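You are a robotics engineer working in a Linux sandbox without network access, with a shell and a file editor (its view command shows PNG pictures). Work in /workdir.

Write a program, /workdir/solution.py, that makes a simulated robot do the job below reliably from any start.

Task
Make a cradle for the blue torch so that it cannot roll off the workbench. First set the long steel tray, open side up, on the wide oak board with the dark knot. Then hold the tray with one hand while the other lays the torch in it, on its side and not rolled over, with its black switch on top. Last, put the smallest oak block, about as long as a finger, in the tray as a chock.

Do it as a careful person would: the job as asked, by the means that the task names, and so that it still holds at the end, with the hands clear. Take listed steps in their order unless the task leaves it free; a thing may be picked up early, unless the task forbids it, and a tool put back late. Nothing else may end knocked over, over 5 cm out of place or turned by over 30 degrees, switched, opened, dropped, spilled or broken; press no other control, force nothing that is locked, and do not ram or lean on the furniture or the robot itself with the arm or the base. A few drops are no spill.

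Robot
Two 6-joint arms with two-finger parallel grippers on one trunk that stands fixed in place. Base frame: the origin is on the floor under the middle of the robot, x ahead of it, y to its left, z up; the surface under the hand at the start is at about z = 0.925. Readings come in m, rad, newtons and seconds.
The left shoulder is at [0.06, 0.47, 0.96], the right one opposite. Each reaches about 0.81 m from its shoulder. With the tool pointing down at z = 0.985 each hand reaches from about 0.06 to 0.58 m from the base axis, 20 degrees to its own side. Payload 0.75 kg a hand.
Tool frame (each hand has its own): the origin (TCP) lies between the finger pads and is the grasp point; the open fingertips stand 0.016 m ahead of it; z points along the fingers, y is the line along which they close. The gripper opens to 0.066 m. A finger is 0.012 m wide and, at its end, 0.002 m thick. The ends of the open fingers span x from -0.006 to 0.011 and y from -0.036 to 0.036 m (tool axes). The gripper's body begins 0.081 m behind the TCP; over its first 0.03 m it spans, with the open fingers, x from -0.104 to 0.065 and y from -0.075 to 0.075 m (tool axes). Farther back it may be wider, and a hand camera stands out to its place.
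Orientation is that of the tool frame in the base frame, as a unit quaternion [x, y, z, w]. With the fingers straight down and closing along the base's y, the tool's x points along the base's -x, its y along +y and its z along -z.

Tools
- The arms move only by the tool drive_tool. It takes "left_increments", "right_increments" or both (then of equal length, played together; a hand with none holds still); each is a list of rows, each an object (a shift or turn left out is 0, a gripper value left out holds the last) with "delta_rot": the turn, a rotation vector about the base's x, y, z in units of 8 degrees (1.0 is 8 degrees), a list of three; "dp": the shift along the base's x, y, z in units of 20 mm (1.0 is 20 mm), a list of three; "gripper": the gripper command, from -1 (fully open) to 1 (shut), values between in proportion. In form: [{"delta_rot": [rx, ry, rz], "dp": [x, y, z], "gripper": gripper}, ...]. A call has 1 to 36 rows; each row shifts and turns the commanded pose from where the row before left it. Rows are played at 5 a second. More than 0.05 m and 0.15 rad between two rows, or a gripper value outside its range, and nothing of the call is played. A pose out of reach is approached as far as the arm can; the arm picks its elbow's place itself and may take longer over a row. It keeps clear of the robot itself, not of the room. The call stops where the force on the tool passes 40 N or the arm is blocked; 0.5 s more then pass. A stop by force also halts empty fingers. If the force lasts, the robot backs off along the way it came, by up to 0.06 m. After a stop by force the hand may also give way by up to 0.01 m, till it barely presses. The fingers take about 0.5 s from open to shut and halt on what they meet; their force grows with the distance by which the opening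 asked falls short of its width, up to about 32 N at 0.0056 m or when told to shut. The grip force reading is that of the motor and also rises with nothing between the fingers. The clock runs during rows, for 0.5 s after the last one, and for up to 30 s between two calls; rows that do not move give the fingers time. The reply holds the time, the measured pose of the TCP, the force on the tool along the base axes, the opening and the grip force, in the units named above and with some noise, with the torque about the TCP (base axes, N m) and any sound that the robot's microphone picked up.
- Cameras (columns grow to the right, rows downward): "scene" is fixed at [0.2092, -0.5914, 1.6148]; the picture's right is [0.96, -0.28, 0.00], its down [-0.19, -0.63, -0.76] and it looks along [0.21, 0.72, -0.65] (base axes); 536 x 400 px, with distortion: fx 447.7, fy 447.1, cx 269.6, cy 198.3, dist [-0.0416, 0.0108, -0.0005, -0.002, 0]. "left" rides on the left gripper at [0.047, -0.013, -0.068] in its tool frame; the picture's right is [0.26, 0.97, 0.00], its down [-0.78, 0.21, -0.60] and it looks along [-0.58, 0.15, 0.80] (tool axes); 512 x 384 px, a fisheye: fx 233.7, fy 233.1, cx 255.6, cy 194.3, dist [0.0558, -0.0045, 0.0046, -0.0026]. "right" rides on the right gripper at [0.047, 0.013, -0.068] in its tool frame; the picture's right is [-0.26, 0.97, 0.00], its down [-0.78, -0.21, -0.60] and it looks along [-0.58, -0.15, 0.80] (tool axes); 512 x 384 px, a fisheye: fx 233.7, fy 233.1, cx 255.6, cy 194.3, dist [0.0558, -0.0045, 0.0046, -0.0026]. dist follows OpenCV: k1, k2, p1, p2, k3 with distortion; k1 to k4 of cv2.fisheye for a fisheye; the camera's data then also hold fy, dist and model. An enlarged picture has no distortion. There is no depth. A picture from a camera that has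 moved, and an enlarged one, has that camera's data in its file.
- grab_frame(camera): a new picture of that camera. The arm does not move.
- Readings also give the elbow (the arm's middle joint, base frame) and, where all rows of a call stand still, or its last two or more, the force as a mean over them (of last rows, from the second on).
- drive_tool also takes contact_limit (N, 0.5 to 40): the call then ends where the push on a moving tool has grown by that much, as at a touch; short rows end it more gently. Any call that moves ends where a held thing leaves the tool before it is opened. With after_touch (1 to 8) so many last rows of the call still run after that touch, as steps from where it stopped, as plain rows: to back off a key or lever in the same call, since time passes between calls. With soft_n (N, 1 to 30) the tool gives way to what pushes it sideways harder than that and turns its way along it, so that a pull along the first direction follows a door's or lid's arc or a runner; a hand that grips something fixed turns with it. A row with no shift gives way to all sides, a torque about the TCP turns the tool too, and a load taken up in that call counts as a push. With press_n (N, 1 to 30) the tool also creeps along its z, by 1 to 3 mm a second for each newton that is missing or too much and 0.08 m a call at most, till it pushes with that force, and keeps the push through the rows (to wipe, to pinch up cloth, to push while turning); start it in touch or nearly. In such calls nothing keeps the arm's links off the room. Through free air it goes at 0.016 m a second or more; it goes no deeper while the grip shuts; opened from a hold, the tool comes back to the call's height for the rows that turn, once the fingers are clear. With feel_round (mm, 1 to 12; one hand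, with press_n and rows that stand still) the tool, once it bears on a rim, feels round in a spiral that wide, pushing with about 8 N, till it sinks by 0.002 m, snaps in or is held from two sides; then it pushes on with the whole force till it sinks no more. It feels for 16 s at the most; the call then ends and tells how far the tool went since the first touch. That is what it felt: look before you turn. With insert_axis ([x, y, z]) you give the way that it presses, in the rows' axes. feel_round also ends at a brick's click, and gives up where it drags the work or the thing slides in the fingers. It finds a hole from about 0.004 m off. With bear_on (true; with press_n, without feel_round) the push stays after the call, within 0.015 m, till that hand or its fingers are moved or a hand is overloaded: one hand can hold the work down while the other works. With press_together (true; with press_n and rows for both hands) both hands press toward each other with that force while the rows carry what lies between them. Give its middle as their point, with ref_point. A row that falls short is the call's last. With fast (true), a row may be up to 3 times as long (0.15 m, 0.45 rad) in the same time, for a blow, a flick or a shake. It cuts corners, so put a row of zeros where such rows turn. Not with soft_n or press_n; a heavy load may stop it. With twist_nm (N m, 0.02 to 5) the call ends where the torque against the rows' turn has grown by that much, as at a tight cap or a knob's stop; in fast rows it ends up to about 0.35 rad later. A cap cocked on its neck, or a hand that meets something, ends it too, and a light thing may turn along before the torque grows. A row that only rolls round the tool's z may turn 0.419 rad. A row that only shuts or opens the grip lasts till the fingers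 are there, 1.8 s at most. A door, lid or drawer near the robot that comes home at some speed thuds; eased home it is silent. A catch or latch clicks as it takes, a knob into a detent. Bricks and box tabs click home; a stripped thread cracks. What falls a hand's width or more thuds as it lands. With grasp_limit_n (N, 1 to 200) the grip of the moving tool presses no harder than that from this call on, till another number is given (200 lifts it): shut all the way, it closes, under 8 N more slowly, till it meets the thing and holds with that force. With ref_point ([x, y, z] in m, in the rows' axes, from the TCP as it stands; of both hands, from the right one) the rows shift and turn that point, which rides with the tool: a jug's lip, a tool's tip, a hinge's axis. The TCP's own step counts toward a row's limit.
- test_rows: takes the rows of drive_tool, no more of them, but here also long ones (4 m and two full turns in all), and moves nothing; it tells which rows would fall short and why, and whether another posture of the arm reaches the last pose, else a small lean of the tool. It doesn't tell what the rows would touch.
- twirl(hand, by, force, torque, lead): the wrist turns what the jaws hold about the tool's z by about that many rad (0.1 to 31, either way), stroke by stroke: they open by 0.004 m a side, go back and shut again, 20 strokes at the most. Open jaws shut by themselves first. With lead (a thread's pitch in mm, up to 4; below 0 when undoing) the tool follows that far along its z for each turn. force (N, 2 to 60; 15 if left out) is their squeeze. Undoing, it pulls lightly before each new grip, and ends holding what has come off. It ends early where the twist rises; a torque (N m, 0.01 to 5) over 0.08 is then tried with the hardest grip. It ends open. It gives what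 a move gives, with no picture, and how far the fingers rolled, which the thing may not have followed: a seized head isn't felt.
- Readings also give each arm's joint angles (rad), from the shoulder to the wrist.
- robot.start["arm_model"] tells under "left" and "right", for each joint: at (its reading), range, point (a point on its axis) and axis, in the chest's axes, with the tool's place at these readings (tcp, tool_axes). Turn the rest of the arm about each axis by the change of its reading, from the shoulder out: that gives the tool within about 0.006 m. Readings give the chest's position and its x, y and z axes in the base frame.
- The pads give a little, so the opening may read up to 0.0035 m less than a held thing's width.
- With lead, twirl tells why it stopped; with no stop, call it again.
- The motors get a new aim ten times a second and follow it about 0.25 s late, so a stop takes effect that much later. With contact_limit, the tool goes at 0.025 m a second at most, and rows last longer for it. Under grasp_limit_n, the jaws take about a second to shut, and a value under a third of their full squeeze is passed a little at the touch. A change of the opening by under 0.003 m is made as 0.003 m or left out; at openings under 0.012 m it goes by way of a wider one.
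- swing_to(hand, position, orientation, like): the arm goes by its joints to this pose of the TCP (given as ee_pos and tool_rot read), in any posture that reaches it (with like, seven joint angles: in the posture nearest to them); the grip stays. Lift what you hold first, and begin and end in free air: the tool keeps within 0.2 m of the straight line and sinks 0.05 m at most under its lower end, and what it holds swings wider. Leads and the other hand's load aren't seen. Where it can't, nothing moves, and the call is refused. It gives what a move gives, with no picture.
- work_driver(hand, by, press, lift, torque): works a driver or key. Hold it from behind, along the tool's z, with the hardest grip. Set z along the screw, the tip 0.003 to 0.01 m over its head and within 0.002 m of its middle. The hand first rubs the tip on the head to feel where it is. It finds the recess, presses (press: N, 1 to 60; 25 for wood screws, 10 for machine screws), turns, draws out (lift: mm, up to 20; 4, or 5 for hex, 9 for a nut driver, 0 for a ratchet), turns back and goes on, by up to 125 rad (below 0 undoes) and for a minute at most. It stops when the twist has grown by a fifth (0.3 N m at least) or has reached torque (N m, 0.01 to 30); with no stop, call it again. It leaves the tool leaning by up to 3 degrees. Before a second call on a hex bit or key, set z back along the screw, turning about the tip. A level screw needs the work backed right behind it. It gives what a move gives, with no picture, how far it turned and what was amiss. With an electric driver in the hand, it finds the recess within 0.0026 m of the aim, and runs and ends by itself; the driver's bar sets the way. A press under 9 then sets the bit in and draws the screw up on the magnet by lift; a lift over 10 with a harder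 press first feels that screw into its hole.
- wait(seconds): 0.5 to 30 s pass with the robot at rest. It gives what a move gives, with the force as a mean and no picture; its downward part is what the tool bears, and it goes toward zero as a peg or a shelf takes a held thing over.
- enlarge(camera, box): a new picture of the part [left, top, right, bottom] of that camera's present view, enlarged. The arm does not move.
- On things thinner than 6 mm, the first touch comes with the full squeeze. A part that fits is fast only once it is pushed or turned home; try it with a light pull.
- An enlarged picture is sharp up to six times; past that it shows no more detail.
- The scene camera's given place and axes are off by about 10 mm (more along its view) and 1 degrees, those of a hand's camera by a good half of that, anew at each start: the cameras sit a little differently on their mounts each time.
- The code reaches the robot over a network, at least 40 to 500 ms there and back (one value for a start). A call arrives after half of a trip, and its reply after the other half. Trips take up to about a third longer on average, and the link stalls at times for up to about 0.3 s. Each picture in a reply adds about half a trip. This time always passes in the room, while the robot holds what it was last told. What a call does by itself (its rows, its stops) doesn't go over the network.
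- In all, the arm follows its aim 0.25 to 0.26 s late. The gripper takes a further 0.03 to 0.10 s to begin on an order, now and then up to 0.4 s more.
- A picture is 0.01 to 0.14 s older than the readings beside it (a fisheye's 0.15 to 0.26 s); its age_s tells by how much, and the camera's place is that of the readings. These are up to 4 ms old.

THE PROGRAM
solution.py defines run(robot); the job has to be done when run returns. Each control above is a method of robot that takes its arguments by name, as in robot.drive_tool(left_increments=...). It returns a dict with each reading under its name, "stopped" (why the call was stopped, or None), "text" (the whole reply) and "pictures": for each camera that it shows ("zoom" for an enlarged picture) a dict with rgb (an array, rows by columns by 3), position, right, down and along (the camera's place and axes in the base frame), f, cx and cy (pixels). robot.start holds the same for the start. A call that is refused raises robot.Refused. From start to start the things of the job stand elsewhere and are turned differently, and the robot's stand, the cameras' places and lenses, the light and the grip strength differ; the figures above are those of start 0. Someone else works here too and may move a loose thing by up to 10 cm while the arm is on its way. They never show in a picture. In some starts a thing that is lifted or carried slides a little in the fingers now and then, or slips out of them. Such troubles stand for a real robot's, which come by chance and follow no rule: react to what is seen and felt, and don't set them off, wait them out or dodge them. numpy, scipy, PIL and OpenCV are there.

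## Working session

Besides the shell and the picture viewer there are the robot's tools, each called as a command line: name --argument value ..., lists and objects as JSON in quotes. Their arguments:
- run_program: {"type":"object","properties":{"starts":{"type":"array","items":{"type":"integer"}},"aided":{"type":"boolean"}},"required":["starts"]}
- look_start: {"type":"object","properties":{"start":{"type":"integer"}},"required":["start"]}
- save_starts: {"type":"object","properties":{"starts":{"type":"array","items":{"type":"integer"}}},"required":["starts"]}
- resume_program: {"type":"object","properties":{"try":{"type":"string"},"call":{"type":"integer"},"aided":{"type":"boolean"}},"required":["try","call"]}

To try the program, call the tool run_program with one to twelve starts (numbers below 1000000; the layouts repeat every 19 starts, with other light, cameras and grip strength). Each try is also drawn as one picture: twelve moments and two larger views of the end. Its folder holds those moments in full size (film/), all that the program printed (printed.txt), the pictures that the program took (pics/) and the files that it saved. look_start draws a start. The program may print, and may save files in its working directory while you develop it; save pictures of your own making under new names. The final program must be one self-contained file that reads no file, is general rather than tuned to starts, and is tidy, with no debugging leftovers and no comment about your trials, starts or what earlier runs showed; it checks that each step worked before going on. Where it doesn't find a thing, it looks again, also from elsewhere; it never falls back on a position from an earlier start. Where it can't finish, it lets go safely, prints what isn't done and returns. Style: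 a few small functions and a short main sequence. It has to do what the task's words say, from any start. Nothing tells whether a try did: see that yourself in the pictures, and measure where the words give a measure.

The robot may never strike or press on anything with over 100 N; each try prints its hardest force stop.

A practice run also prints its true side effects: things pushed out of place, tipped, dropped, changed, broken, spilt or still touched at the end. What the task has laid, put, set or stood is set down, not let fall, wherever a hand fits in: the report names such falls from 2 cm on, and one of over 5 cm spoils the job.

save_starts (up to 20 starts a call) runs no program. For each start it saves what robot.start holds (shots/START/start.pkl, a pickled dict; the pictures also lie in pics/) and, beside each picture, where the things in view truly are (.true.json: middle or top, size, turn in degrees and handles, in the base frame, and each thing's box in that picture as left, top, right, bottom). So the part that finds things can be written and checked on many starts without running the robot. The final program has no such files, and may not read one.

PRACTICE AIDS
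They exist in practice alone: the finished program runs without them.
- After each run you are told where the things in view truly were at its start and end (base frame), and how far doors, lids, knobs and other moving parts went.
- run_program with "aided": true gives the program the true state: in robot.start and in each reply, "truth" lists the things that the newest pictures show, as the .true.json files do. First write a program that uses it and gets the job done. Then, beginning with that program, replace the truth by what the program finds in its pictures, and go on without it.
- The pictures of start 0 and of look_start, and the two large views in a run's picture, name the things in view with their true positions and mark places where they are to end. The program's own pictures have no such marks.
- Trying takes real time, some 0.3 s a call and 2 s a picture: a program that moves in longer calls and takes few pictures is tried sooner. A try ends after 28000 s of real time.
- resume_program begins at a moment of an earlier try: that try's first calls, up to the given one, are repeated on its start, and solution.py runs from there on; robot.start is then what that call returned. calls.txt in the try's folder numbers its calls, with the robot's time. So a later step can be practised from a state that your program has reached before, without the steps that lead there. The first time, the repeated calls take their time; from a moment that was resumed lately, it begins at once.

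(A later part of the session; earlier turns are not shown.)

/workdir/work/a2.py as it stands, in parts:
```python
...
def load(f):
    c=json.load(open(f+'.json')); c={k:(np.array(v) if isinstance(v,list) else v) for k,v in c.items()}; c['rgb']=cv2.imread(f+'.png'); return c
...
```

```bash
cd /workdir && cat src/20_vision.py && cat work/build.py && cat work/xlib.py && cat solution.py
```

```text
# ---------------------------------------------------------------- seeing

def sample(image, pixels):
    pixels = pixels.astype(np.float32)
    return cv2.remap(image, pixels[..., 0], pixels[..., 1], cv2.INTER_LINEAR, borderMode=cv2.BORDER_REPLICATE)


class View:
    """A picture, its camera's pose, and the (pose, solid) pairs known to be in the way."""

    def __init__(self, picture, pose=None, covers=()):
        self.picture, self.covers = picture, list(covers)
        axes = np.transpose([picture["right"], picture["down"], picture["along"]])
        self.pose = frame(picture["position"], axes) if pose is None else pose
        red, green, blue = cv2.split(cv2.GaussianBlur(picture["rgb"].astype(np.float32), (0, 0), 0.7))
        cool = (blue - red) / (blue + red + 20)
        bench = corners(np.arange(0.3, 0.8, 0.015), np.arange(-0.4, 0.5, 0.015), [BENCH_Z])
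        bench = bench[self.shows(bench)]
        cool -= np.percentile(sample(cool, self.project(bench)[None]) if len(bench) else cool, 30)
        # Each cue is higher on its thing than around it; a step of 1 is a faint edge.
        self.cues = {"blue": np.clip(cool, 0.1, 0.35) / 0.04, "steel": np.clip(cool, -0.01, 0.22) / 0.022,
                     "pale": np.log(blue + 15) / 0.1, "dark": -np.log(green + 15) / 0.2}
        self.wood = ((cool < 0.055) | (red > 215)).astype(np.float32)

    @property
    def eye(self):
        return self.pose[:3, 3]

    def project(self, points):
        lens = self.picture
        x, y, z = np.moveaxis(apply(inverse(self.pose), points), -1, 0)
        if lens.get("model") == "fisheye":
            radius = np.hypot(x, y) + 1e-12
            angle = np.minimum(np.arctan2(radius, z), 1.5)
            scale = angle * np.polyval([*lens["dist"][::-1], 1], angle ** 2) / radius
            x, y = x * scale, y * scale
        else:
            x, y = x / np.maximum(z, 1e-3), y / np.maximum(z, 1e-3)
            k1, k2, p1, p2, k3 = lens.get("dist", np.zeros(5))
            r2 = np.minimum(x * x + y * y, 1.5)
            scale = np.polyval([k3, k2, k1, 1], r2)
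            x, y = (x * scale + 2 * p1 * x * y + p2 * (r2 + 2 * x * x),
                    y * scale + 2 * p2 * x * y + p1 * (r2 + 2 * y * y))
        return np.stack([lens["cx"] + lens["f"] * x, lens["cy"] + lens.get("fy", lens["f"]) * y], -1)

    def shows(self, points):
        """Whether the points lie in the picture, with nothing known in front of them."""
        lens, pixels = self.picture, self.project(points)
        shown = np.all((pixels > 3) & (pixels < np.array(lens["rgb"].shape[1::-1]) - 4), -1)
        if lens.get("model") == "fisheye":
            shown &= np.linalg.norm(pixels - [lens["cx"], lens["cy"]], axis=-1) < 1.11 * lens["f"]
        for pose, solid in self.covers:
            local = inverse(pose)
            shown &= ~solid.hides(apply(local, self.eye), apply(local, points), 0.0015)
        return shown

    def edges(self, cue, points, tangents, normals, reach):
        """For each outline point the best edge within reach pixels: place, normal, strength."""
        pixels = self.project(points)
        along = unit(self.project(points + 1e-4 * tangents) - pixels)
        across = along[:, ::-1] * [1, -1]
        across *= np.sign(np.sum(across * (self.project(points + 1e-4 * normals) - pixels), 1))[:, None]
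        span = 4 if reach > 4 else 3
        steps = np.arange(-2 * reach - span, 2 * reach + span + 1) / 2
        lines = pixels[:, None] + steps[:, None] * across[:, None]
        profiles = np.mean([sample(self.cues[cue], lines + k * along[:, None]) for k in (-1.5, 0, 1.5)], 0)
        drops, steps = profiles[:, :-2 * span] - profiles[:, 2 * span:], steps[span:-span]
        best = np.clip(np.argmax(drops * np.exp(-0.3 * (steps / reach) ** 2), 1), 1, len(steps) - 2)
        before, peak, after = (drops[np.arange(len(best)), best + k] for k in (-1, 0, 1))
        shift = np.clip((before - after) / np.minimum(2 * (before - 2 * peak + after), -1e-9), -1, 1)
        return pixels + across * (steps[best] + shift / 2)[:, None], across, peak


def search(view, thing, guess, spread, yaw_spread, count=3):
    """The flat poses around a guess at which the picture best matches the thing's outline."""
    cell = max(thing.radius / 45, 0.002, max(spread) / 200)
    blur, rim = 1.6, int(1.4 * thing.radius / cell) + 4
    height = guess[2, 3] + thing.level
    xs, ys = (np.arange(-int(s / cell) - rim, int(s / cell) + rim + 1) * cell for s in spread)
    grid = np.stack(np.meshgrid(guess[0, 3] + xs, guess[1, 3] + ys, height), -1)[:, :, 0]
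    pixels = view.project(grid)
    slope = -np.array(np.gradient(cv2.GaussianBlur(sample(view.cues[thing.cue], pixels), (0, 0), blur))[::-1])
    slope *= view.shows(grid) / np.sqrt(np.sum(slope ** 2, 0) + (0.6 / blur) ** 2)
    if thing.cue == "pale":
        slope *= cv2.erode(sample(view.wood, pixels), np.ones((3, 3)))
    step = 2.5 * cell / thing.radius
    yaws = yaw_of(guess) + step * np.arange(-int(yaw_spread / step), int(yaw_spread / step) + 1)
    scores = []
    for yaw in yaws:
        points, _, normals = thing.outline(flat(*guess[:3, 3], yaw), view.eye)
        shadow = view.eye + (points - view.eye) * (height - view.eye[2]) / (points[:, 2:] - view.eye[2])
        columns, rows = np.clip(np.rint((shadow - guess[:3, 3])[:, :2] / cell).astype(int), -rim, rim).T + rim
        score = 0
        for component, weights in zip(slope, unit(normals[:, :2]).T):
            stencil = np.zeros((2 * rim + 1, 2 * rim + 1), np.float32)
            np.add.at(stencil, (rows, columns), weights / len(points))
            score = score + cv2.matchTemplate(component.astype(np.float32), stencil, cv2.TM_CCORR)
        scores.append(score)
    scores, found, near = np.array(scores), [], int(0.012 / cell)
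    for _ in range(count):
        k, row, column = np.unravel_index(np.argmax(scores), scores.shape)
        found.append((scores[k, row, column], flat(*grid[row + rim, column + rim, :2], guess[2, 3], yaws[k])))
        alike = np.abs(wrap(yaws - yaws[k], thing.period)) < 0.5
        scores[alike, max(row - near, 0):row + near + 1, max(column - near, 0):column + near + 1] = -1
    return found


class Fit:
    """A thing's outline fitted to a picture, starting from a guess.

    The guess may slide and turn flat (giving pose), and then rise and tilt about the pivot
    (by skew). slack holds the likely sizes of the slide, turn, rise and tilt.
    """

    def __init__(self, view, thing, guess, pivot, slack, reaches=(10, 6, 3, 3)):
        def unpack(x):
            return (frame((x[0], x[1], 0)) @ about(guess[:3, 3], turn(z=x[2])),
                    raised(about(pivot, turn(x[4], x[5])), x[3]))

        def misses(x):
            slide, skew = unpack(x * scale)
            return np.sum((view.project(apply(skew @ slide, points)) - pixels) * across, 1)

        scale, x = np.array(slack)[[0, 0, 1, 2, 3, 3]], np.zeros(6)
        self.pose, self.skew, self.matched, self.support = guess, np.eye(4), 0.0, 0.0
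        for reach in reaches:
            slide, skew = unpack(x * scale)
            outline = np.array(thing.outline(skew @ slide @ guess, view.eye))
            shown = view.shows(outline[0]) if outline.size else np.zeros(0, bool)
            if shown.sum() < 12:
                return
            pixels, across, strength = view.edges(thing.cue, *outline[:, shown], reach)
            pixels, across = pixels[strength > 1], across[strength > 1]
            points = apply(inverse(skew @ slide), outline[0, shown][strength > 1])
            for _ in range(4):
                miss = misses(x)
                slopes = np.transpose([(misses(x + 1e-3 * e) - miss) / 1e-3 for e in np.eye(6)])
                weighted = slopes.T * 0.25 / (1 + (miss / max(reach / 3, 1)) ** 2) ** 2
                knowledge = weighted @ slopes + np.eye(6)
                x = x - np.linalg.solve(knowledge, weighted @ miss + x)
        slide, self.skew = unpack(x * scale)
        self.pose = slide @ guess
        good = np.sum(np.abs(misses(x)) < 1.5)
        self.matched, self.support = good / len(shown), good / shown.sum()
        self.doubt = np.sqrt(np.diag(np.linalg.inv(knowledge))) * scale
        self.strain = np.linalg.norm(x[3:])

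import glob,sys
parts=sorted(glob.glob('/workdir/src/*.py'))
src=''.join(open(p).read() for p in parts).rstrip()+'\n'
open('/workdir/work/core.py','w').write(src)
if len(sys.argv)>1:
    extra=''.join('\n\n'+open(a).read() for a in sys.argv[1:] if a!='final')
    open('/workdir/solution.py','w').write(src+extra)
import numpy as np, pickle, os
from scipy.spatial.transform import Rotation as Rot
class Rec:
    def __init__(s, robot):
        s.r=robot; s.start=robot.start; s.Refused=robot.Refused; s.log=[('start',{},robot.start)]; s.last=robot.start
    def __getattr__(s,name):
        def f(**k):
            r=getattr(s.r,name)(**k); s.log.append((name,k,r))
            if 'left_ee_pos' in r: s.last=r
            return r
        return f
    def save(s):
        pickle.dump(s.log,open('log.pkl','wb'))
def pose(r,h):
    return np.array(r[h+'_ee_pos']), Rot.from_quat(r[h+'_tool_rot'])
DOWN=Rot.from_quat([0,1,0,0])
def orient(yaw=0,pitch=0,roll=0):
    """degrees; pitch>0: fingers lean away from the camera side; roll about the heading"""
    return Rot.from_euler('z',yaw,degrees=True)*Rot.from_euler('x',roll,degrees=True)*Rot.from_euler('y',-pitch,degrees=True)*DOWN
def rows_to(dp,dr,step=0.025,turn=0.12,grip=None):
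    n=max(1,int(np.ceil(max(np.linalg.norm(dp)/step,np.linalg.norm(dr)/turn))))
    row={'dp':list(np.array(dp)/n/0.02),'delta_rot':list(np.array(dr)/n/np.radians(8))}
    if grip is not None: row['gripper']=grip
    return [row]*n
def drive(rb,h,rows,**k):
    for i in range(0,len(rows),36):
        r=rb.drive_tool(**{h+'_increments':rows[i:i+36]},**k)
        if r['stopped']: print('STOP',r['stopped']); break
    return r
def go(rb,h,p,R,n=1,step=0.025,**k):
    for i in range(n):
        p0,R0=pose(rb.last,h)
        r=drive(rb,h,rows_to(np.array(p)-p0,(R*R0.inv()).as_rotvec(),step),**k)
        p1,R1=pose(r,h)
        print(h,'go',np.round(p,3),'err mm',np.round((p1-p)*1000,1),'deg',np.round((R1*R.inv()).as_rotvec(degrees=True),1),'F',r[h+'_ft_force'],'q',r[h+'_joint angles'])
    return r
def rel(rb,h,dp,dr=(0,0,0),step=0.025,grip=None,**k):
    p0,R0=pose(rb.last,h)
    r=drive(rb,h,rows_to(dp,dr,step,grip=grip),**k)
    p1,R1=pose(r,h)
    print(h,'rel',np.round(np.array(dp)*1000,1),'moved',np.round((p1-p0)*1000,1),'deg',np.round((R1*R0.inv()).as_rotvec(degrees=True),1),'at',p1,'F',r[h+'_ft_force'],'T',r[h+'_wrist_torque'],'op',r[h+'_opening'],r[h+'_finger_force'])
    return r
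def truth(r):
    return {t['name']:t for t in r['truth']}
import sys; sys.path.insert(0,'/workdir/work')
from xlib import *
np.set_printoptions(precision=1,suppress=True,linewidth=200)
def run(robot):
    rb=Rec(robot); h='left'; ap,aR=pose(rb.last,h)
    k=0
    for p,o,st in [([0.45,0.25,1.10],(0,0),.025),([0.5,0.25,1.02],(-45,10),.025),([0.47,0.05,1.05],(-45,30),.025),([0.47,0.05,1.01],(-45,30),.008),([0.47,0.05,1.06],(-45,30),.008),([0.42,0.25,1.05],(0,0),.025),([0.42,0.25,1.01],(0,0),.008),([0.425,0.255,0.99],(0,0),.004),([0.42,0.25,1.05],(0,0),.008)]:
        p=np.array(p); R=orient(*o)
        r=drive(rb,h,rows_to(p-ap,(R*aR.inv()).as_rotvec(),st)); ap,aR=p,R
        out=[]
        for i in range(7):
            p1,R1=pose(r,h); out.append(f"{(p1-p)*1000} {np.degrees((R1*R.inv()).magnitude()):.1f} F{r[h+'_ft_force'][2]:.0f}")
            if k%2: r=rb.wait(seconds=1.0)
            else: r=rb.drive_tool(left_increments=[{}]*3)
        k+=1
        print('wait ' if k%2==0 else 'zeros',' | '.join(out))
    rb.save()
```

View /workdir/start0/pics/000_scene.png

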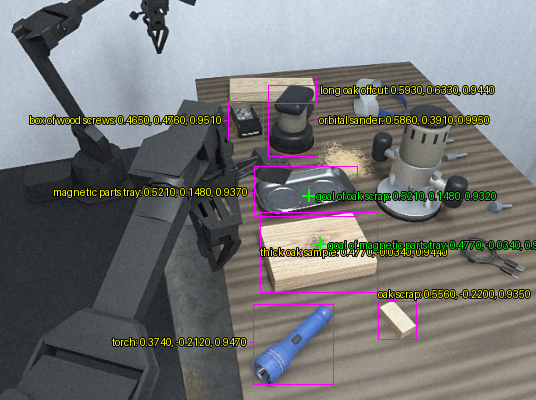

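```bash
cd /workdir && cat work/vlib.py && cat work/a6.py && ls runs/004_start18 runs/004_start18/pics && cat shots/0/pics/*scene*.true.json | head -80
```

```text
import numpy as np, cv2, pickle
from scipy.spatial.transform import Rotation as Rot
np.set_printoptions(precision=4,suppress=True,linewidth=200)
def project(c,P):
    Q=(np.asarray(P)-c['position'])@np.array([c['right'],c['down'],c['along']]).T
    x,y,z=Q[...,0],Q[...,1],Q[...,2]
    if c.get('model')=='fisheye':
        r=np.hypot(x,y)+1e-12; t=np.arctan2(r,z); k=c['dist']; t2=t*t
        s=t*(1+t2*(k[0]+t2*(k[1]+t2*(k[2]+t2*k[3]))))/r
        x,y=x*s,y*s
    else:
        x,y=x/z,y/z
        if 'dist' in c:
            k1,k2,p1,p2,k3=c['dist']; r2=x*x+y*y; s=1+r2*(k1+r2*(k2+r2*k3))
            x,y=x*s+2*p1*x*y+p2*(r2+2*x*x),y*s+p1*(r2+2*y*y)+2*p2*x*y
    return np.stack([c['cx']+c['f']*x,c['cy']+c.get('fy',c['f'])*y],-1)
def ortho(c,centre,yaw,z,L,W,res):
    a,b=np.meshgrid(np.arange(-L/2,L/2,res),np.arange(W/2,-W/2,-res))
    P=np.stack([centre[0]+a*np.cos(yaw)-b*np.sin(yaw),centre[1]+a*np.sin(yaw)+b*np.cos(yaw),a*0+z],-1)
    uv=project(c,P).astype(np.float32)
    return cv2.remap(c['rgb'],uv[...,0],uv[...,1],cv2.INTER_CUBIC)
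def pics(run):
    log=pickle.load(open(f'/workdir/runs/{run}/log.pkl','rb')); last=None; out=[]
    for i,(n,k,r) in enumerate(log):
        if 'left_ee_pos' in r: last=r
        for cam,c in r.get('pictures',{}).items():
            out.append((i,cam,c,last,r.get('truth')))
    return out
from scipy.spatial import ConvexHull
def frame(p=(0,0,0),R=np.eye(3)):
    T=np.eye(4); T[:3,:3]=R; T[:3,3]=p; return T
def apply(T,P): return np.asarray(P)@T[:3,:3].T+T[:3,3]
def inv(T): return frame(-T[:3,:3].T@T[:3,3],T[:3,:3].T)
def rv(v): return Rot.from_rotvec(v).as_matrix()
class Solid:
    def __init__(s,pts):
        h=ConvexHull(pts); s.v=np.asarray(pts,float); s.eq=h.equations
        f=np.repeat(np.arange(len(h.simplices)),3); g=h.neighbors.ravel()
        e=h.simplices[:,[[1,2],[0,2],[0,1]]].reshape(-1,2)
        k=(f<g); s.f,s.g,s.e=f[k],g[k],e[k]; s.mid=s.v[h.vertices].mean(0)
    def outline(s,eye,step):
        front=s.eq[:,:3]@eye+s.eq[:,3]>0
        e=s.e[front[s.f]!=front[s.g]]; A,B=s.v[e[:,0]],s.v[e[:,1]]
        L=np.linalg.norm(B-A,axis=1); cum=np.r_[0,np.cumsum(L)]
        u=np.arange(step/2,cum[-1],step); i=np.searchsorted(cum,u)-1
        t=(B-A)[i]/L[i,None]; P=A[i]+t*(u-cum[i])[:,None]
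        n=np.cross(t,P-eye); n/=np.linalg.norm(n,axis=1)[:,None]
        n*=np.sign(np.sum(n*(P-s.mid),1))[:,None]
        return P,t,n
    def hides(s,eye,P,margin=0.0,reach=1.0):
        a=s.eq[:,:3]@eye+s.eq[:,3]-margin; b=(P-eye)@s.eq[:,:3].T
        with np.errstate(divide='ignore',invalid='ignore'): t=-a/b
        lo=np.where(b<0,t,0).max(1); hi=np.where(b>0,t,reach).min(1)
        return np.maximum(lo,0)<np.minimum(hi,reach)
def sample(img,uv):
    uv=uv.astype(np.float32); return cv2.remap(img,uv[...,0],uv[...,1],cv2.INTER_LINEAR,borderMode=cv2.BORDER_REPLICATE)
def find_edges(cue,uv,nrm,L):
    k=np.arange(-L-1,L+1.01,0.5); tan=nrm[:,::-1]*[1,-1]
    line=uv[:,None]+k[None,:,None]*nrm[:,None]
    prof=sum(sample(cue,line+j*tan[:,None]) for j in (-1.5,0,1.5))/3
    d=prof[:,:-4]-prof[:,4:]; k=k[2:-2]
    i=np.clip(np.argmax(d*np.exp(-0.3*(k/L)**2),1),1,len(k)-2); r=np.arange(len(d))
    a,b,c=d[r,i-1],d[r,i],d[r,i+1]
    sub=np.clip(0.5*(a-c)/np.minimum(a-2*b+c,-1e-9),-1,1)
    return k[i]+0.5*sub,b
def image_normals(c,P,t,n):
    uv=project(c,P); tt=project(c,P+1e-4*t)-uv; nn=project(c,P+1e-4*n)-uv
    m=tt[:,::-1]*[1,-1]; m/=np.linalg.norm(m,axis=1)[:,None]+1e-12
    return uv,m*np.sign(np.sum(m*nn,1))[:,None]
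def mount_cam(c,hand,d):
    """camera in the tool frame with error d (3 shift, 3 turn)"""
    s=1 if hand=='right' else -1
    al=np.array([-0.577,-0.153*s,0.8023]); ri=np.array([-0.2563*s,0.9666,0]); al/=np.linalg.norm(al); ri-=al*(ri@al); ri/=np.linalg.norm(ri)
    R=rv(d[3:]); o=dict(c); o.update(position=np.array([0.0475,0.0127*s,-0.0678])+d[:3],along=R@al,right=R@ri,down=R@np.cross(al,ri)); return o
def box_pts(l,w,h): return np.array([[a*l/2,b*w/2,c*h] for a in(-1,1) for b in(-1,1) for c in(0,1)])
def rounded(l,w,r,z,n=7):
    out=[]
    for k,(a,b) in enumerate(((1,1),(-1,1),(-1,-1),(1,-1))):
        t=np.linspace(0,np.pi/2,n)+k*np.pi/2
        out.append(np.c_[a*(l/2-r)+r*np.cos(t),b*(w/2-r)+r*np.sin(t),t*0+z])
    return np.vstack(out)
def lathe(prof,n=32):
    t=np.arange(n)*2*np.pi/n
    return np.vstack([np.c_[t*0+s,r*np.cos(t),r*np.sin(t)] for s,r in prof])
def finger_pts(o,s):
    return np.array([[x,y,z] for xs,ys,z in (((-.0027,.0072),(.0001,.0014),.016),((-.0154,.0144),(.0036,.0174),-.02)) for x in xs for y in ys])*[1,s,1]+[0,s*o/2,0]
def finger_cover(o,s):
    a=np.array([[x,y,z] for xs,ys,z in (((-.0027,.0072),(.0001,.0014),.016),((-.0154,.0144),(.0036,.0174),-.02),((-.032,.012),(.006,.03),-.065)) for x in xs for y in ys])
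    b=np.array([[x,y,z] for x,z in ((.013,-.018),(.026,-.033),(.03,-.045),(.02,-.07),(-.01,-.07),(-.01,-.02)) for y in (.003,.022)])
    return [Solid(p*[1,s,1]+[0,s*o/2,0]) for p in (a,b)]
TORCH_REST=frame([0,0,0.0193],rv([0,-np.radians(2.9),0]))
def shapes(tr=(0.225,0.125,0.036,0.207,0.107),to=(0.015,0.022,0.021,0.042,0.0825)):
    l,w,r,l2,w2=tr; r1,r2,s1,s2,e=to
    return {'tray':[Solid(np.vstack([rounded(l,w,r,0.0225),rounded(l-.002,w-.002,r-.001,0.024),rounded(l2,w2,r-(w-w2)/2,0.002)]))],
      'board':[Solid(box_pts(0.2,0.14,0.038))],'top':[Solid(box_pts(0.2,0.14,0.0002)+[0,0,0.0378])],'block':[Solid(box_pts(0.06,0.03,0.02))],
      'torch':[Solid(apply(TORCH_REST,lathe([(-e,r1-.002),(-e+.002,r1),(s1+0.005,r1)]))),Solid(apply(TORCH_REST,lathe([(s1,r1),(s2,r2),(e-.001,r2),(e,r2-.001)])))]}
def cues(c):
    g=cv2.GaussianBlur(c['rgb'].astype(np.float32),(0,0),0.7); cool=(g[...,2]-g[...,0])/(g[...,2]+g[...,0]+20); lum=np.log(g.mean(2)+15)
    return {'tray':cool/0.05,'torch':cool/0.1,'top':lum/0.12,'dark':-lum/0.25}
def truth_poses(T):
    N={'magnetic parts tray':('tray',90),'thick oak sample':('top',90),'torch':('torch',0),'oak scrap':('block',0)}; out={}
    for t in T:
        if t['name'] in N:
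            n,o=N[t['name']]; out[n]=frame([*t['centre'][:2],t['foot_top_z'][0]],rv([0,0,np.radians(t['yaw']+o)]))
    return out
def calib_mount(c,hand,o,d=np.zeros(6)):
    from scipy.optimize import least_squares
    cue=cues(c)['dark']
    for L in (24,12,6,3):
        m=mount_cam(c,hand,d); O=[Solid(finger_pts(o,s)).outline(m['position'],0.0015) for s in (1,-1)]
        P,t,n=[np.vstack(a) for a in zip(*O)]; k=P[:,2]>-0.015; P,t,n=P[k],t[k],n[k]
        uv,nr=image_normals(m,P,t,n); off,st=find_edges(cue,uv,nr,L); k=st>1; q=uv+nr*off[:,None]
        d=least_squares(lambda d:np.r_[np.sum((project(mount_cam(c,hand,d),P[k])-q[k])*nr[k],1),d/[.004,.004,.004,.006,.006,.006]],d,loss='soft_l1',x_scale=0.001).x
    return d
def cam_at(m,T):
    o=dict(m); o['position']=apply(T,m['position'])
    for k in('right','down','along'): o[k]=T[:3,:3]@m[k]
    return o
def tool(r,h): return frame(r[h+'_ee_pos'],Rot.from_quat(r[h+'_tool_rot']).as_matrix())
import sys; sys.path.insert(0,'work')
from core import *
import pickle
np.set_printoptions(precision=1,suppress=True,linewidth=200)
def ik(S,T):
    W=T[:3,3]-0.2*T[:3,2]-S; az=np.arctan2(W[1],W[0]); r=np.hypot(*W[:2]); D=np.linalg.norm(W); e=np.arctan2(r,W[2]); L1,L2=0.30585,0.3
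    q2=e-np.arccos(min(1,(L1**2+D*D-L2**2)/(2*L1*D)))-0.196; f=e+np.arccos(min(1,(L2**2+D*D-L1**2)/(2*L2*D)))
    M=(turn(z=az)@turn(y=f)).T@T[:3,:3]
    return np.array([az,q2,f-q2,np.arctan2(M[1,2],M[0,2]),np.arccos(M[2,2]),np.arctan2(M[2,1],-M[2,0])])
def tool(r,h): return frame(r[h+'_ee_pos'],Rotation.from_quat(r[h+'_tool_rot']).as_matrix())
log=pickle.load(open(f'runs/{sys.argv[1]}/log.pkl','rb'))
for h,S in (('left',np.array([.06,.47,.96])),('right',np.array([.06,-.47,.96]))):
    aim=tool(log[0][2],h); print(h,ik(S,aim)*1000,np.delete(log[0][2][h+'_joint angles'],2)*1000); prev=ik(S,aim); n=0
    for name,k,r in log[1:]:
        if name=='drive_tool' and h+'_increments' in k:
            for row in k[h+'_increments']:
                aim=frame(aim[:3,3]+0.02*np.array(row.get('dp',[0,0,0])),turn(*np.array(row.get('delta_rot',[0,0,0]))*8*DEG)@aim[:3,:3])
            if r['stopped']: break
            q=ik(S,tool(r,h)); n+=1
            if h=='left' or n<4 or n>30: print(h,'dq',(q-prev)*1000,'lag',(ik(S,aim)-q)*1000,'mm',(aim[:3,3]-tool(r,h)[:3,3])*1000)
            prev=q
runs/004_start18:
calls.txt
film
film.png
log.pkl
pics
printed.txt
solution.py

runs/004_start18/pics:
000_left.json
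000_left.png
000_right.json
000_right.png
000_scene.json
000_scene.png
008_right.json
008_right.png
012_left.json
012_left.png
015_right.json
015_right.png
018_left.json
018_left.png
022_right.json
022_right.png
025_left.json
025_left.png
029_right.json
029_right.png
032_left.json
032_left.png
035_right.json
035_right.png
039_left.json
039_left.png
040_zoom.json
040_zoom.png
041_zoom.json
041_zoom.png
048_left.json
048_left.png
053_left.json
053_left.png
058_left.json
058_left.png
059_zoom.json
059_zoom.png
062_left.json
062_left.png
063_zoom.json
063_zoom.png
067_left.json
067_left.png
068_zoom.json
068_zoom.png
072_left.json
072_left.png
077_left.json
077_left.png
080_left.json
080_left.png
086_right.json
086_right.png
091_right.json
091_right.png
096_right.json
096_right.png
097_zoom.json
097_zoom.png
101_right.json
101_right.png
102_zoom.json
102_zoom.png
106_right.json
106_right.png
111_right.json
111_right.png
114_right.json
114_right.png
118_right.json
118_right.png
{"time_s": 0.0, "things": [{"name": "magnetic parts tray", "centre": [0.521, 0.148, 0.937], "size": [0.125, 0.225, 0.024], "yaw": -90.0, "tilt": 0, "foot_top_z": [0.925, 0.949], "box": [254, 166, 357, 216]}, {"name": "thick oak sample", "centre": [0.477, -0.034, 0.944], "size": [0.14, 0.2, 0.038], "yaw": -94.0, "tilt": 0, "foot_top_z": [0.925, 0.963], "box": [260, 212, 377, 292]}, {"name": "torch", "centre": [0.374, -0.212, 0.947], "size": [0.167, 0.044, 0.044], "yaw": -150.0, "tilt": 0, "foot_top_z": [0.925, 0.969], "handles": [[0.394, -0.2, 0.943]], "box": [253, 304, 333, 384]}, {"name": "magnet tray", "top": [0.521, 0.148, 0.929], "size": [0.103, 0.203], "yaw": -90.0}, {"name": "oak scrap", "centre": [0.556, -0.22, 0.935], "size": [0.06, 0.03, 0.02], "yaw": -77.0, "tilt": 0, "foot_top_z": [0.925, 0.945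], "box": [378, 301, 416, 339]}, {"name": "box of wood screws", "centre": [0.465, 0.476, 0.951], "size": [0.112, 0.072, 0.052], "yaw": -90.0, "tilt": 0, "foot_top_z": [0.925, 0.977], "box": [228, 101, 263, 139]}, {"name": "long oak offcut", "centre": [0.593, 0.633, 0.944], "size": [0.09, 0.26, 0.038], "yaw": -104.0, "tilt": 0, "foot_top_z": [0.925, 0.963], "box": [229, 77, 316, 103]}, {"name": "orbital sander", "centre": [0.586, 0.391, 0.995], "size": [0.193, 0.125, 0.14], "yaw": 50.0, "tilt": 0, "foot_top_z": [0.925, 1.065], "box": [268, 85, 315, 156]}]}
```

```bash
cd /workdir && python3 -c "
import pickle,numpy as np
for s in (0,5,17,36):
    r=pickle.load(open(f'shots/{s}/start.pkl','rb'))
    if s==0:
        print(r.keys()); print(r['arm_model']['left']); print({k:v for k,v in r['pictures']['left'].items() if k!='rgb'})
    print(r['chest position'],r['chest axes'],r['arm_model']['right']['joints'][1] if 'joints' in r['arm_model']['right'] else '', r['pictures']['scene']['position'])
"; python3 - <<'E'
import json
for s in range(19):
    T={t['name']:t for t in json.load(open([__import__('glob').glob(f'/workdir/shots/{s}/pics/*scene*.true.json')][0][0]))['things']}
    f=lambda n:(T[n]['centre'][0],T[n]['centre'][1],T[n]['yaw']) if n in T else None
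    print(s,f('magnetic parts tray'),f('thick oak sample'),f('torch'),f('oak scrap'),f('orbital sander'))
E
```

```text
dict_keys(['stopped', 'text', 'clock', 'left_ee_pos', 'left_tool_rot', 'left_ft_force', 'left_wrist_torque', 'left_opening', 'left_finger_force', 'left_joint angles', 'left_elbow', 'right_ee_pos', 'right_tool_rot', 'right_ft_force', 'right_wrist_torque', 'right_opening', 'right_finger_force', 'right_joint angles', 'right_elbow', 'chest position', 'chest axes', 'pictures', 'arm_model'])
{'at': [-0.67562, -0.25621, 0.0, 1.61792, -0.00087, 1.80973, -0.67579], 'range': [[-3.05433, 3.05433], [-1.81514, 1.22173], [0.0, 0.0], [0.03491, 3.10669], [-3.05433, 3.05433], [-1.8326, 2.19911], [-3.05433, 3.05433]], 'point': [[0.06, 0.47, -0.0481], [0.06, 0.47, 0.0], [0.06, 0.47, 0.0], [0.0456, 0.4585, 0.3053], [0.1983, 0.5808, 0.3468], [0.2746, 0.642, 0.3676], [0.2721, 0.6401, 0.2629]], 'axis': [[0.0, 0.0, -1.0], [-0.6254, 0.7803, 0.0], [0.0, 0.0, 0.0], [-0.6254, 0.7803, 0.0], [-0.7633, -0.6118, -0.2076], [-0.6255, 0.7802, 0.0009], [0.0238, 0.018, 0.9996]], 'slides': [False, False, False, False, False, False, False], 'tcp': [0.2699, 0.6384, 0.1679], 'tool_axes': [[-0.9997, -0.0007, 0.0231], [-0.0011, 0.9998, -0.018], [-0.0231, -0.018, -0.9996]]}
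{'position': array([0.2241, 0.6272, 1.197 ]), 'right': array([-0.257 ,  0.9663, -0.0128]), 'down': array([0.7884, 0.2172, 0.5756]), 'along': array([ 0.5589,  0.1379, -0.8177]), 'f': 233.7, 'cx': 255.6, 'cy': 194.3, 'fy': 233.1, 'dist': array([ 0.0558, -0.0045,  0.0046, -0.0026]), 'model': 'fisheye', 'age_s': 0.199}
[0.0001, 0.0001, 0.9601] [[1.0, -0.0002, 0.0], [0.0002, 1.0, 0.0], [0.0, 0.0, 1.0]]  [ 0.2092 -0.5914  1.6148]
[0.0002, -0.0003, 0.9601] [[1.0, 0.0, 0.0], [0.0, 1.0, 0.0], [0.0, 0.0, 1.0]]  [0.0794 0.8828 1.6903]
[-0.0002, 0.0001, 0.9601] [[1.0, -0.0002, 0.0], [0.0002, 1.0, 0.0], [0.0, 0.0, 1.0]]  [0.9526 0.9969 1.9894]
[-0.0001, -0.0001, 0.9601] [[1.0, 0.0, 0.0], [0.0, 1.0, 0.0], [0.0, 0.0, 1.0]]  [ 1.2245 -0.2316  1.992 ]
0 (0.521, 0.148, -90.0) (0.477, -0.034, -94.0) (0.374, -0.212, -150.0) (0.556, -0.22, -77.0) (0.586, 0.391, 50.0)
1 (0.571, 0.298, -90.0) (0.51, 0.068, 94.0) (0.436, -0.185, 120.0) (0.606, -0.176, 106.0) (0.636, 0.541, 50.0)
2 (0.521, 0.148, -90.0) (0.419, -0.037, 3.0) (0.365, -0.317, -20.0) (0.584, -0.166, -144.0) (0.586, 0.391, 50.0)
3 (0.521, 0.248, -90.0) (0.485, 0.065, 90.0) (0.378, -0.247, 25.0) (0.469, -0.101, 61.0) (0.586, 0.491, 50.0)
4 (0.521, 0.248, -90.0) (0.449, 0.06, 82.0) (0.405, -0.176, -104.0) (0.65, -0.211, -5.0) (0.586, 0.491, 50.0)
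5 (0.571, 0.248, -90.0) (0.45, 0.046, 74.0) (0.511, -0.217, -55.0) (0.623, -0.274, -26.0) (0.636, 0.491, 50.0)
6 (0.521, 0.248, -90.0) (0.514, 0.068, -178.0) (0.374, -0.066, -73.0) (0.636, -0.269, -4.0) (0.586, 0.491, 50.0)
7 (0.521, 0.248, -90.0) (0.484, 0.036, -99.0) (0.349, -0.125, 12.0) (0.522, -0.174, -168.0) (0.586, 0.491, 50.0)
8 (0.521, 0.198, -90.0) (0.461, -0.012, -75.0) (0.49, -0.296, -17.0) (0.532, -0.166, 72.0) (0.586, 0.441, 50.0)
9 (0.521, 0.198, -90.0) (0.483, 0.025, -80.0) (0.404, -0.284, -9.0) (0.563, -0.186, -108.0) (0.586, 0.441, 50.0)
10 (0.521, 0.248, -90.0) (0.506, 0.058, -15.0) (0.363, -0.261, 45.0) (0.593, -0.268, 138.0) (0.586, 0.491, 50.0)
11 (0.521, 0.148, -90.0) (0.496, -0.039, 114.0) (0.421, -0.333, 16.0) (0.684, -0.283, 77.0) (0.586, 0.391, 50.0)
12 (0.521, 0.148, -90.0) (0.524, -0.069, -5.0) (0.346, -0.213, 25.0) (0.513, -0.299, 46.0) (0.586, 0.391, 50.0)
13 (0.521, 0.248, -90.0) (0.484, 0.047, 131.0) (0.38, -0.159, 20.0) (0.623, -0.277, -125.0) (0.586, 0.491, 50.0)
14 (0.521, 0.248, -90.0) (0.457, 0.048, -106.0) (0.407, -0.169, 46.0) (0.636, -0.215, 107.0) (0.586, 0.491, 50.0)
15 (0.521, 0.148, -90.0) (0.47, -0.051, 80.0) (0.463, -0.306, 76.0) (0.669, -0.192, -37.0) (0.586, 0.391, 50.0)
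16 (0.521, 0.148, -90.0) (0.453, -0.041, 104.0) (0.39, -0.272, 23.0) (0.615, -0.243, 17.0) (0.586, 0.391, 50.0)
17 (0.521, 0.298, -90.0) (0.53, 0.096, -90.0) (0.408, -0.088, 141.0) (0.571, -0.167, -134.0) (0.586, 0.541, 50.0)
18 (0.521, 0.248, -90.0) (0.478, 0.049, -102.0) (0.421, -0.226, 3.0) (0.594, -0.112, 114.0) (0.586, 0.491, 50.0)
```

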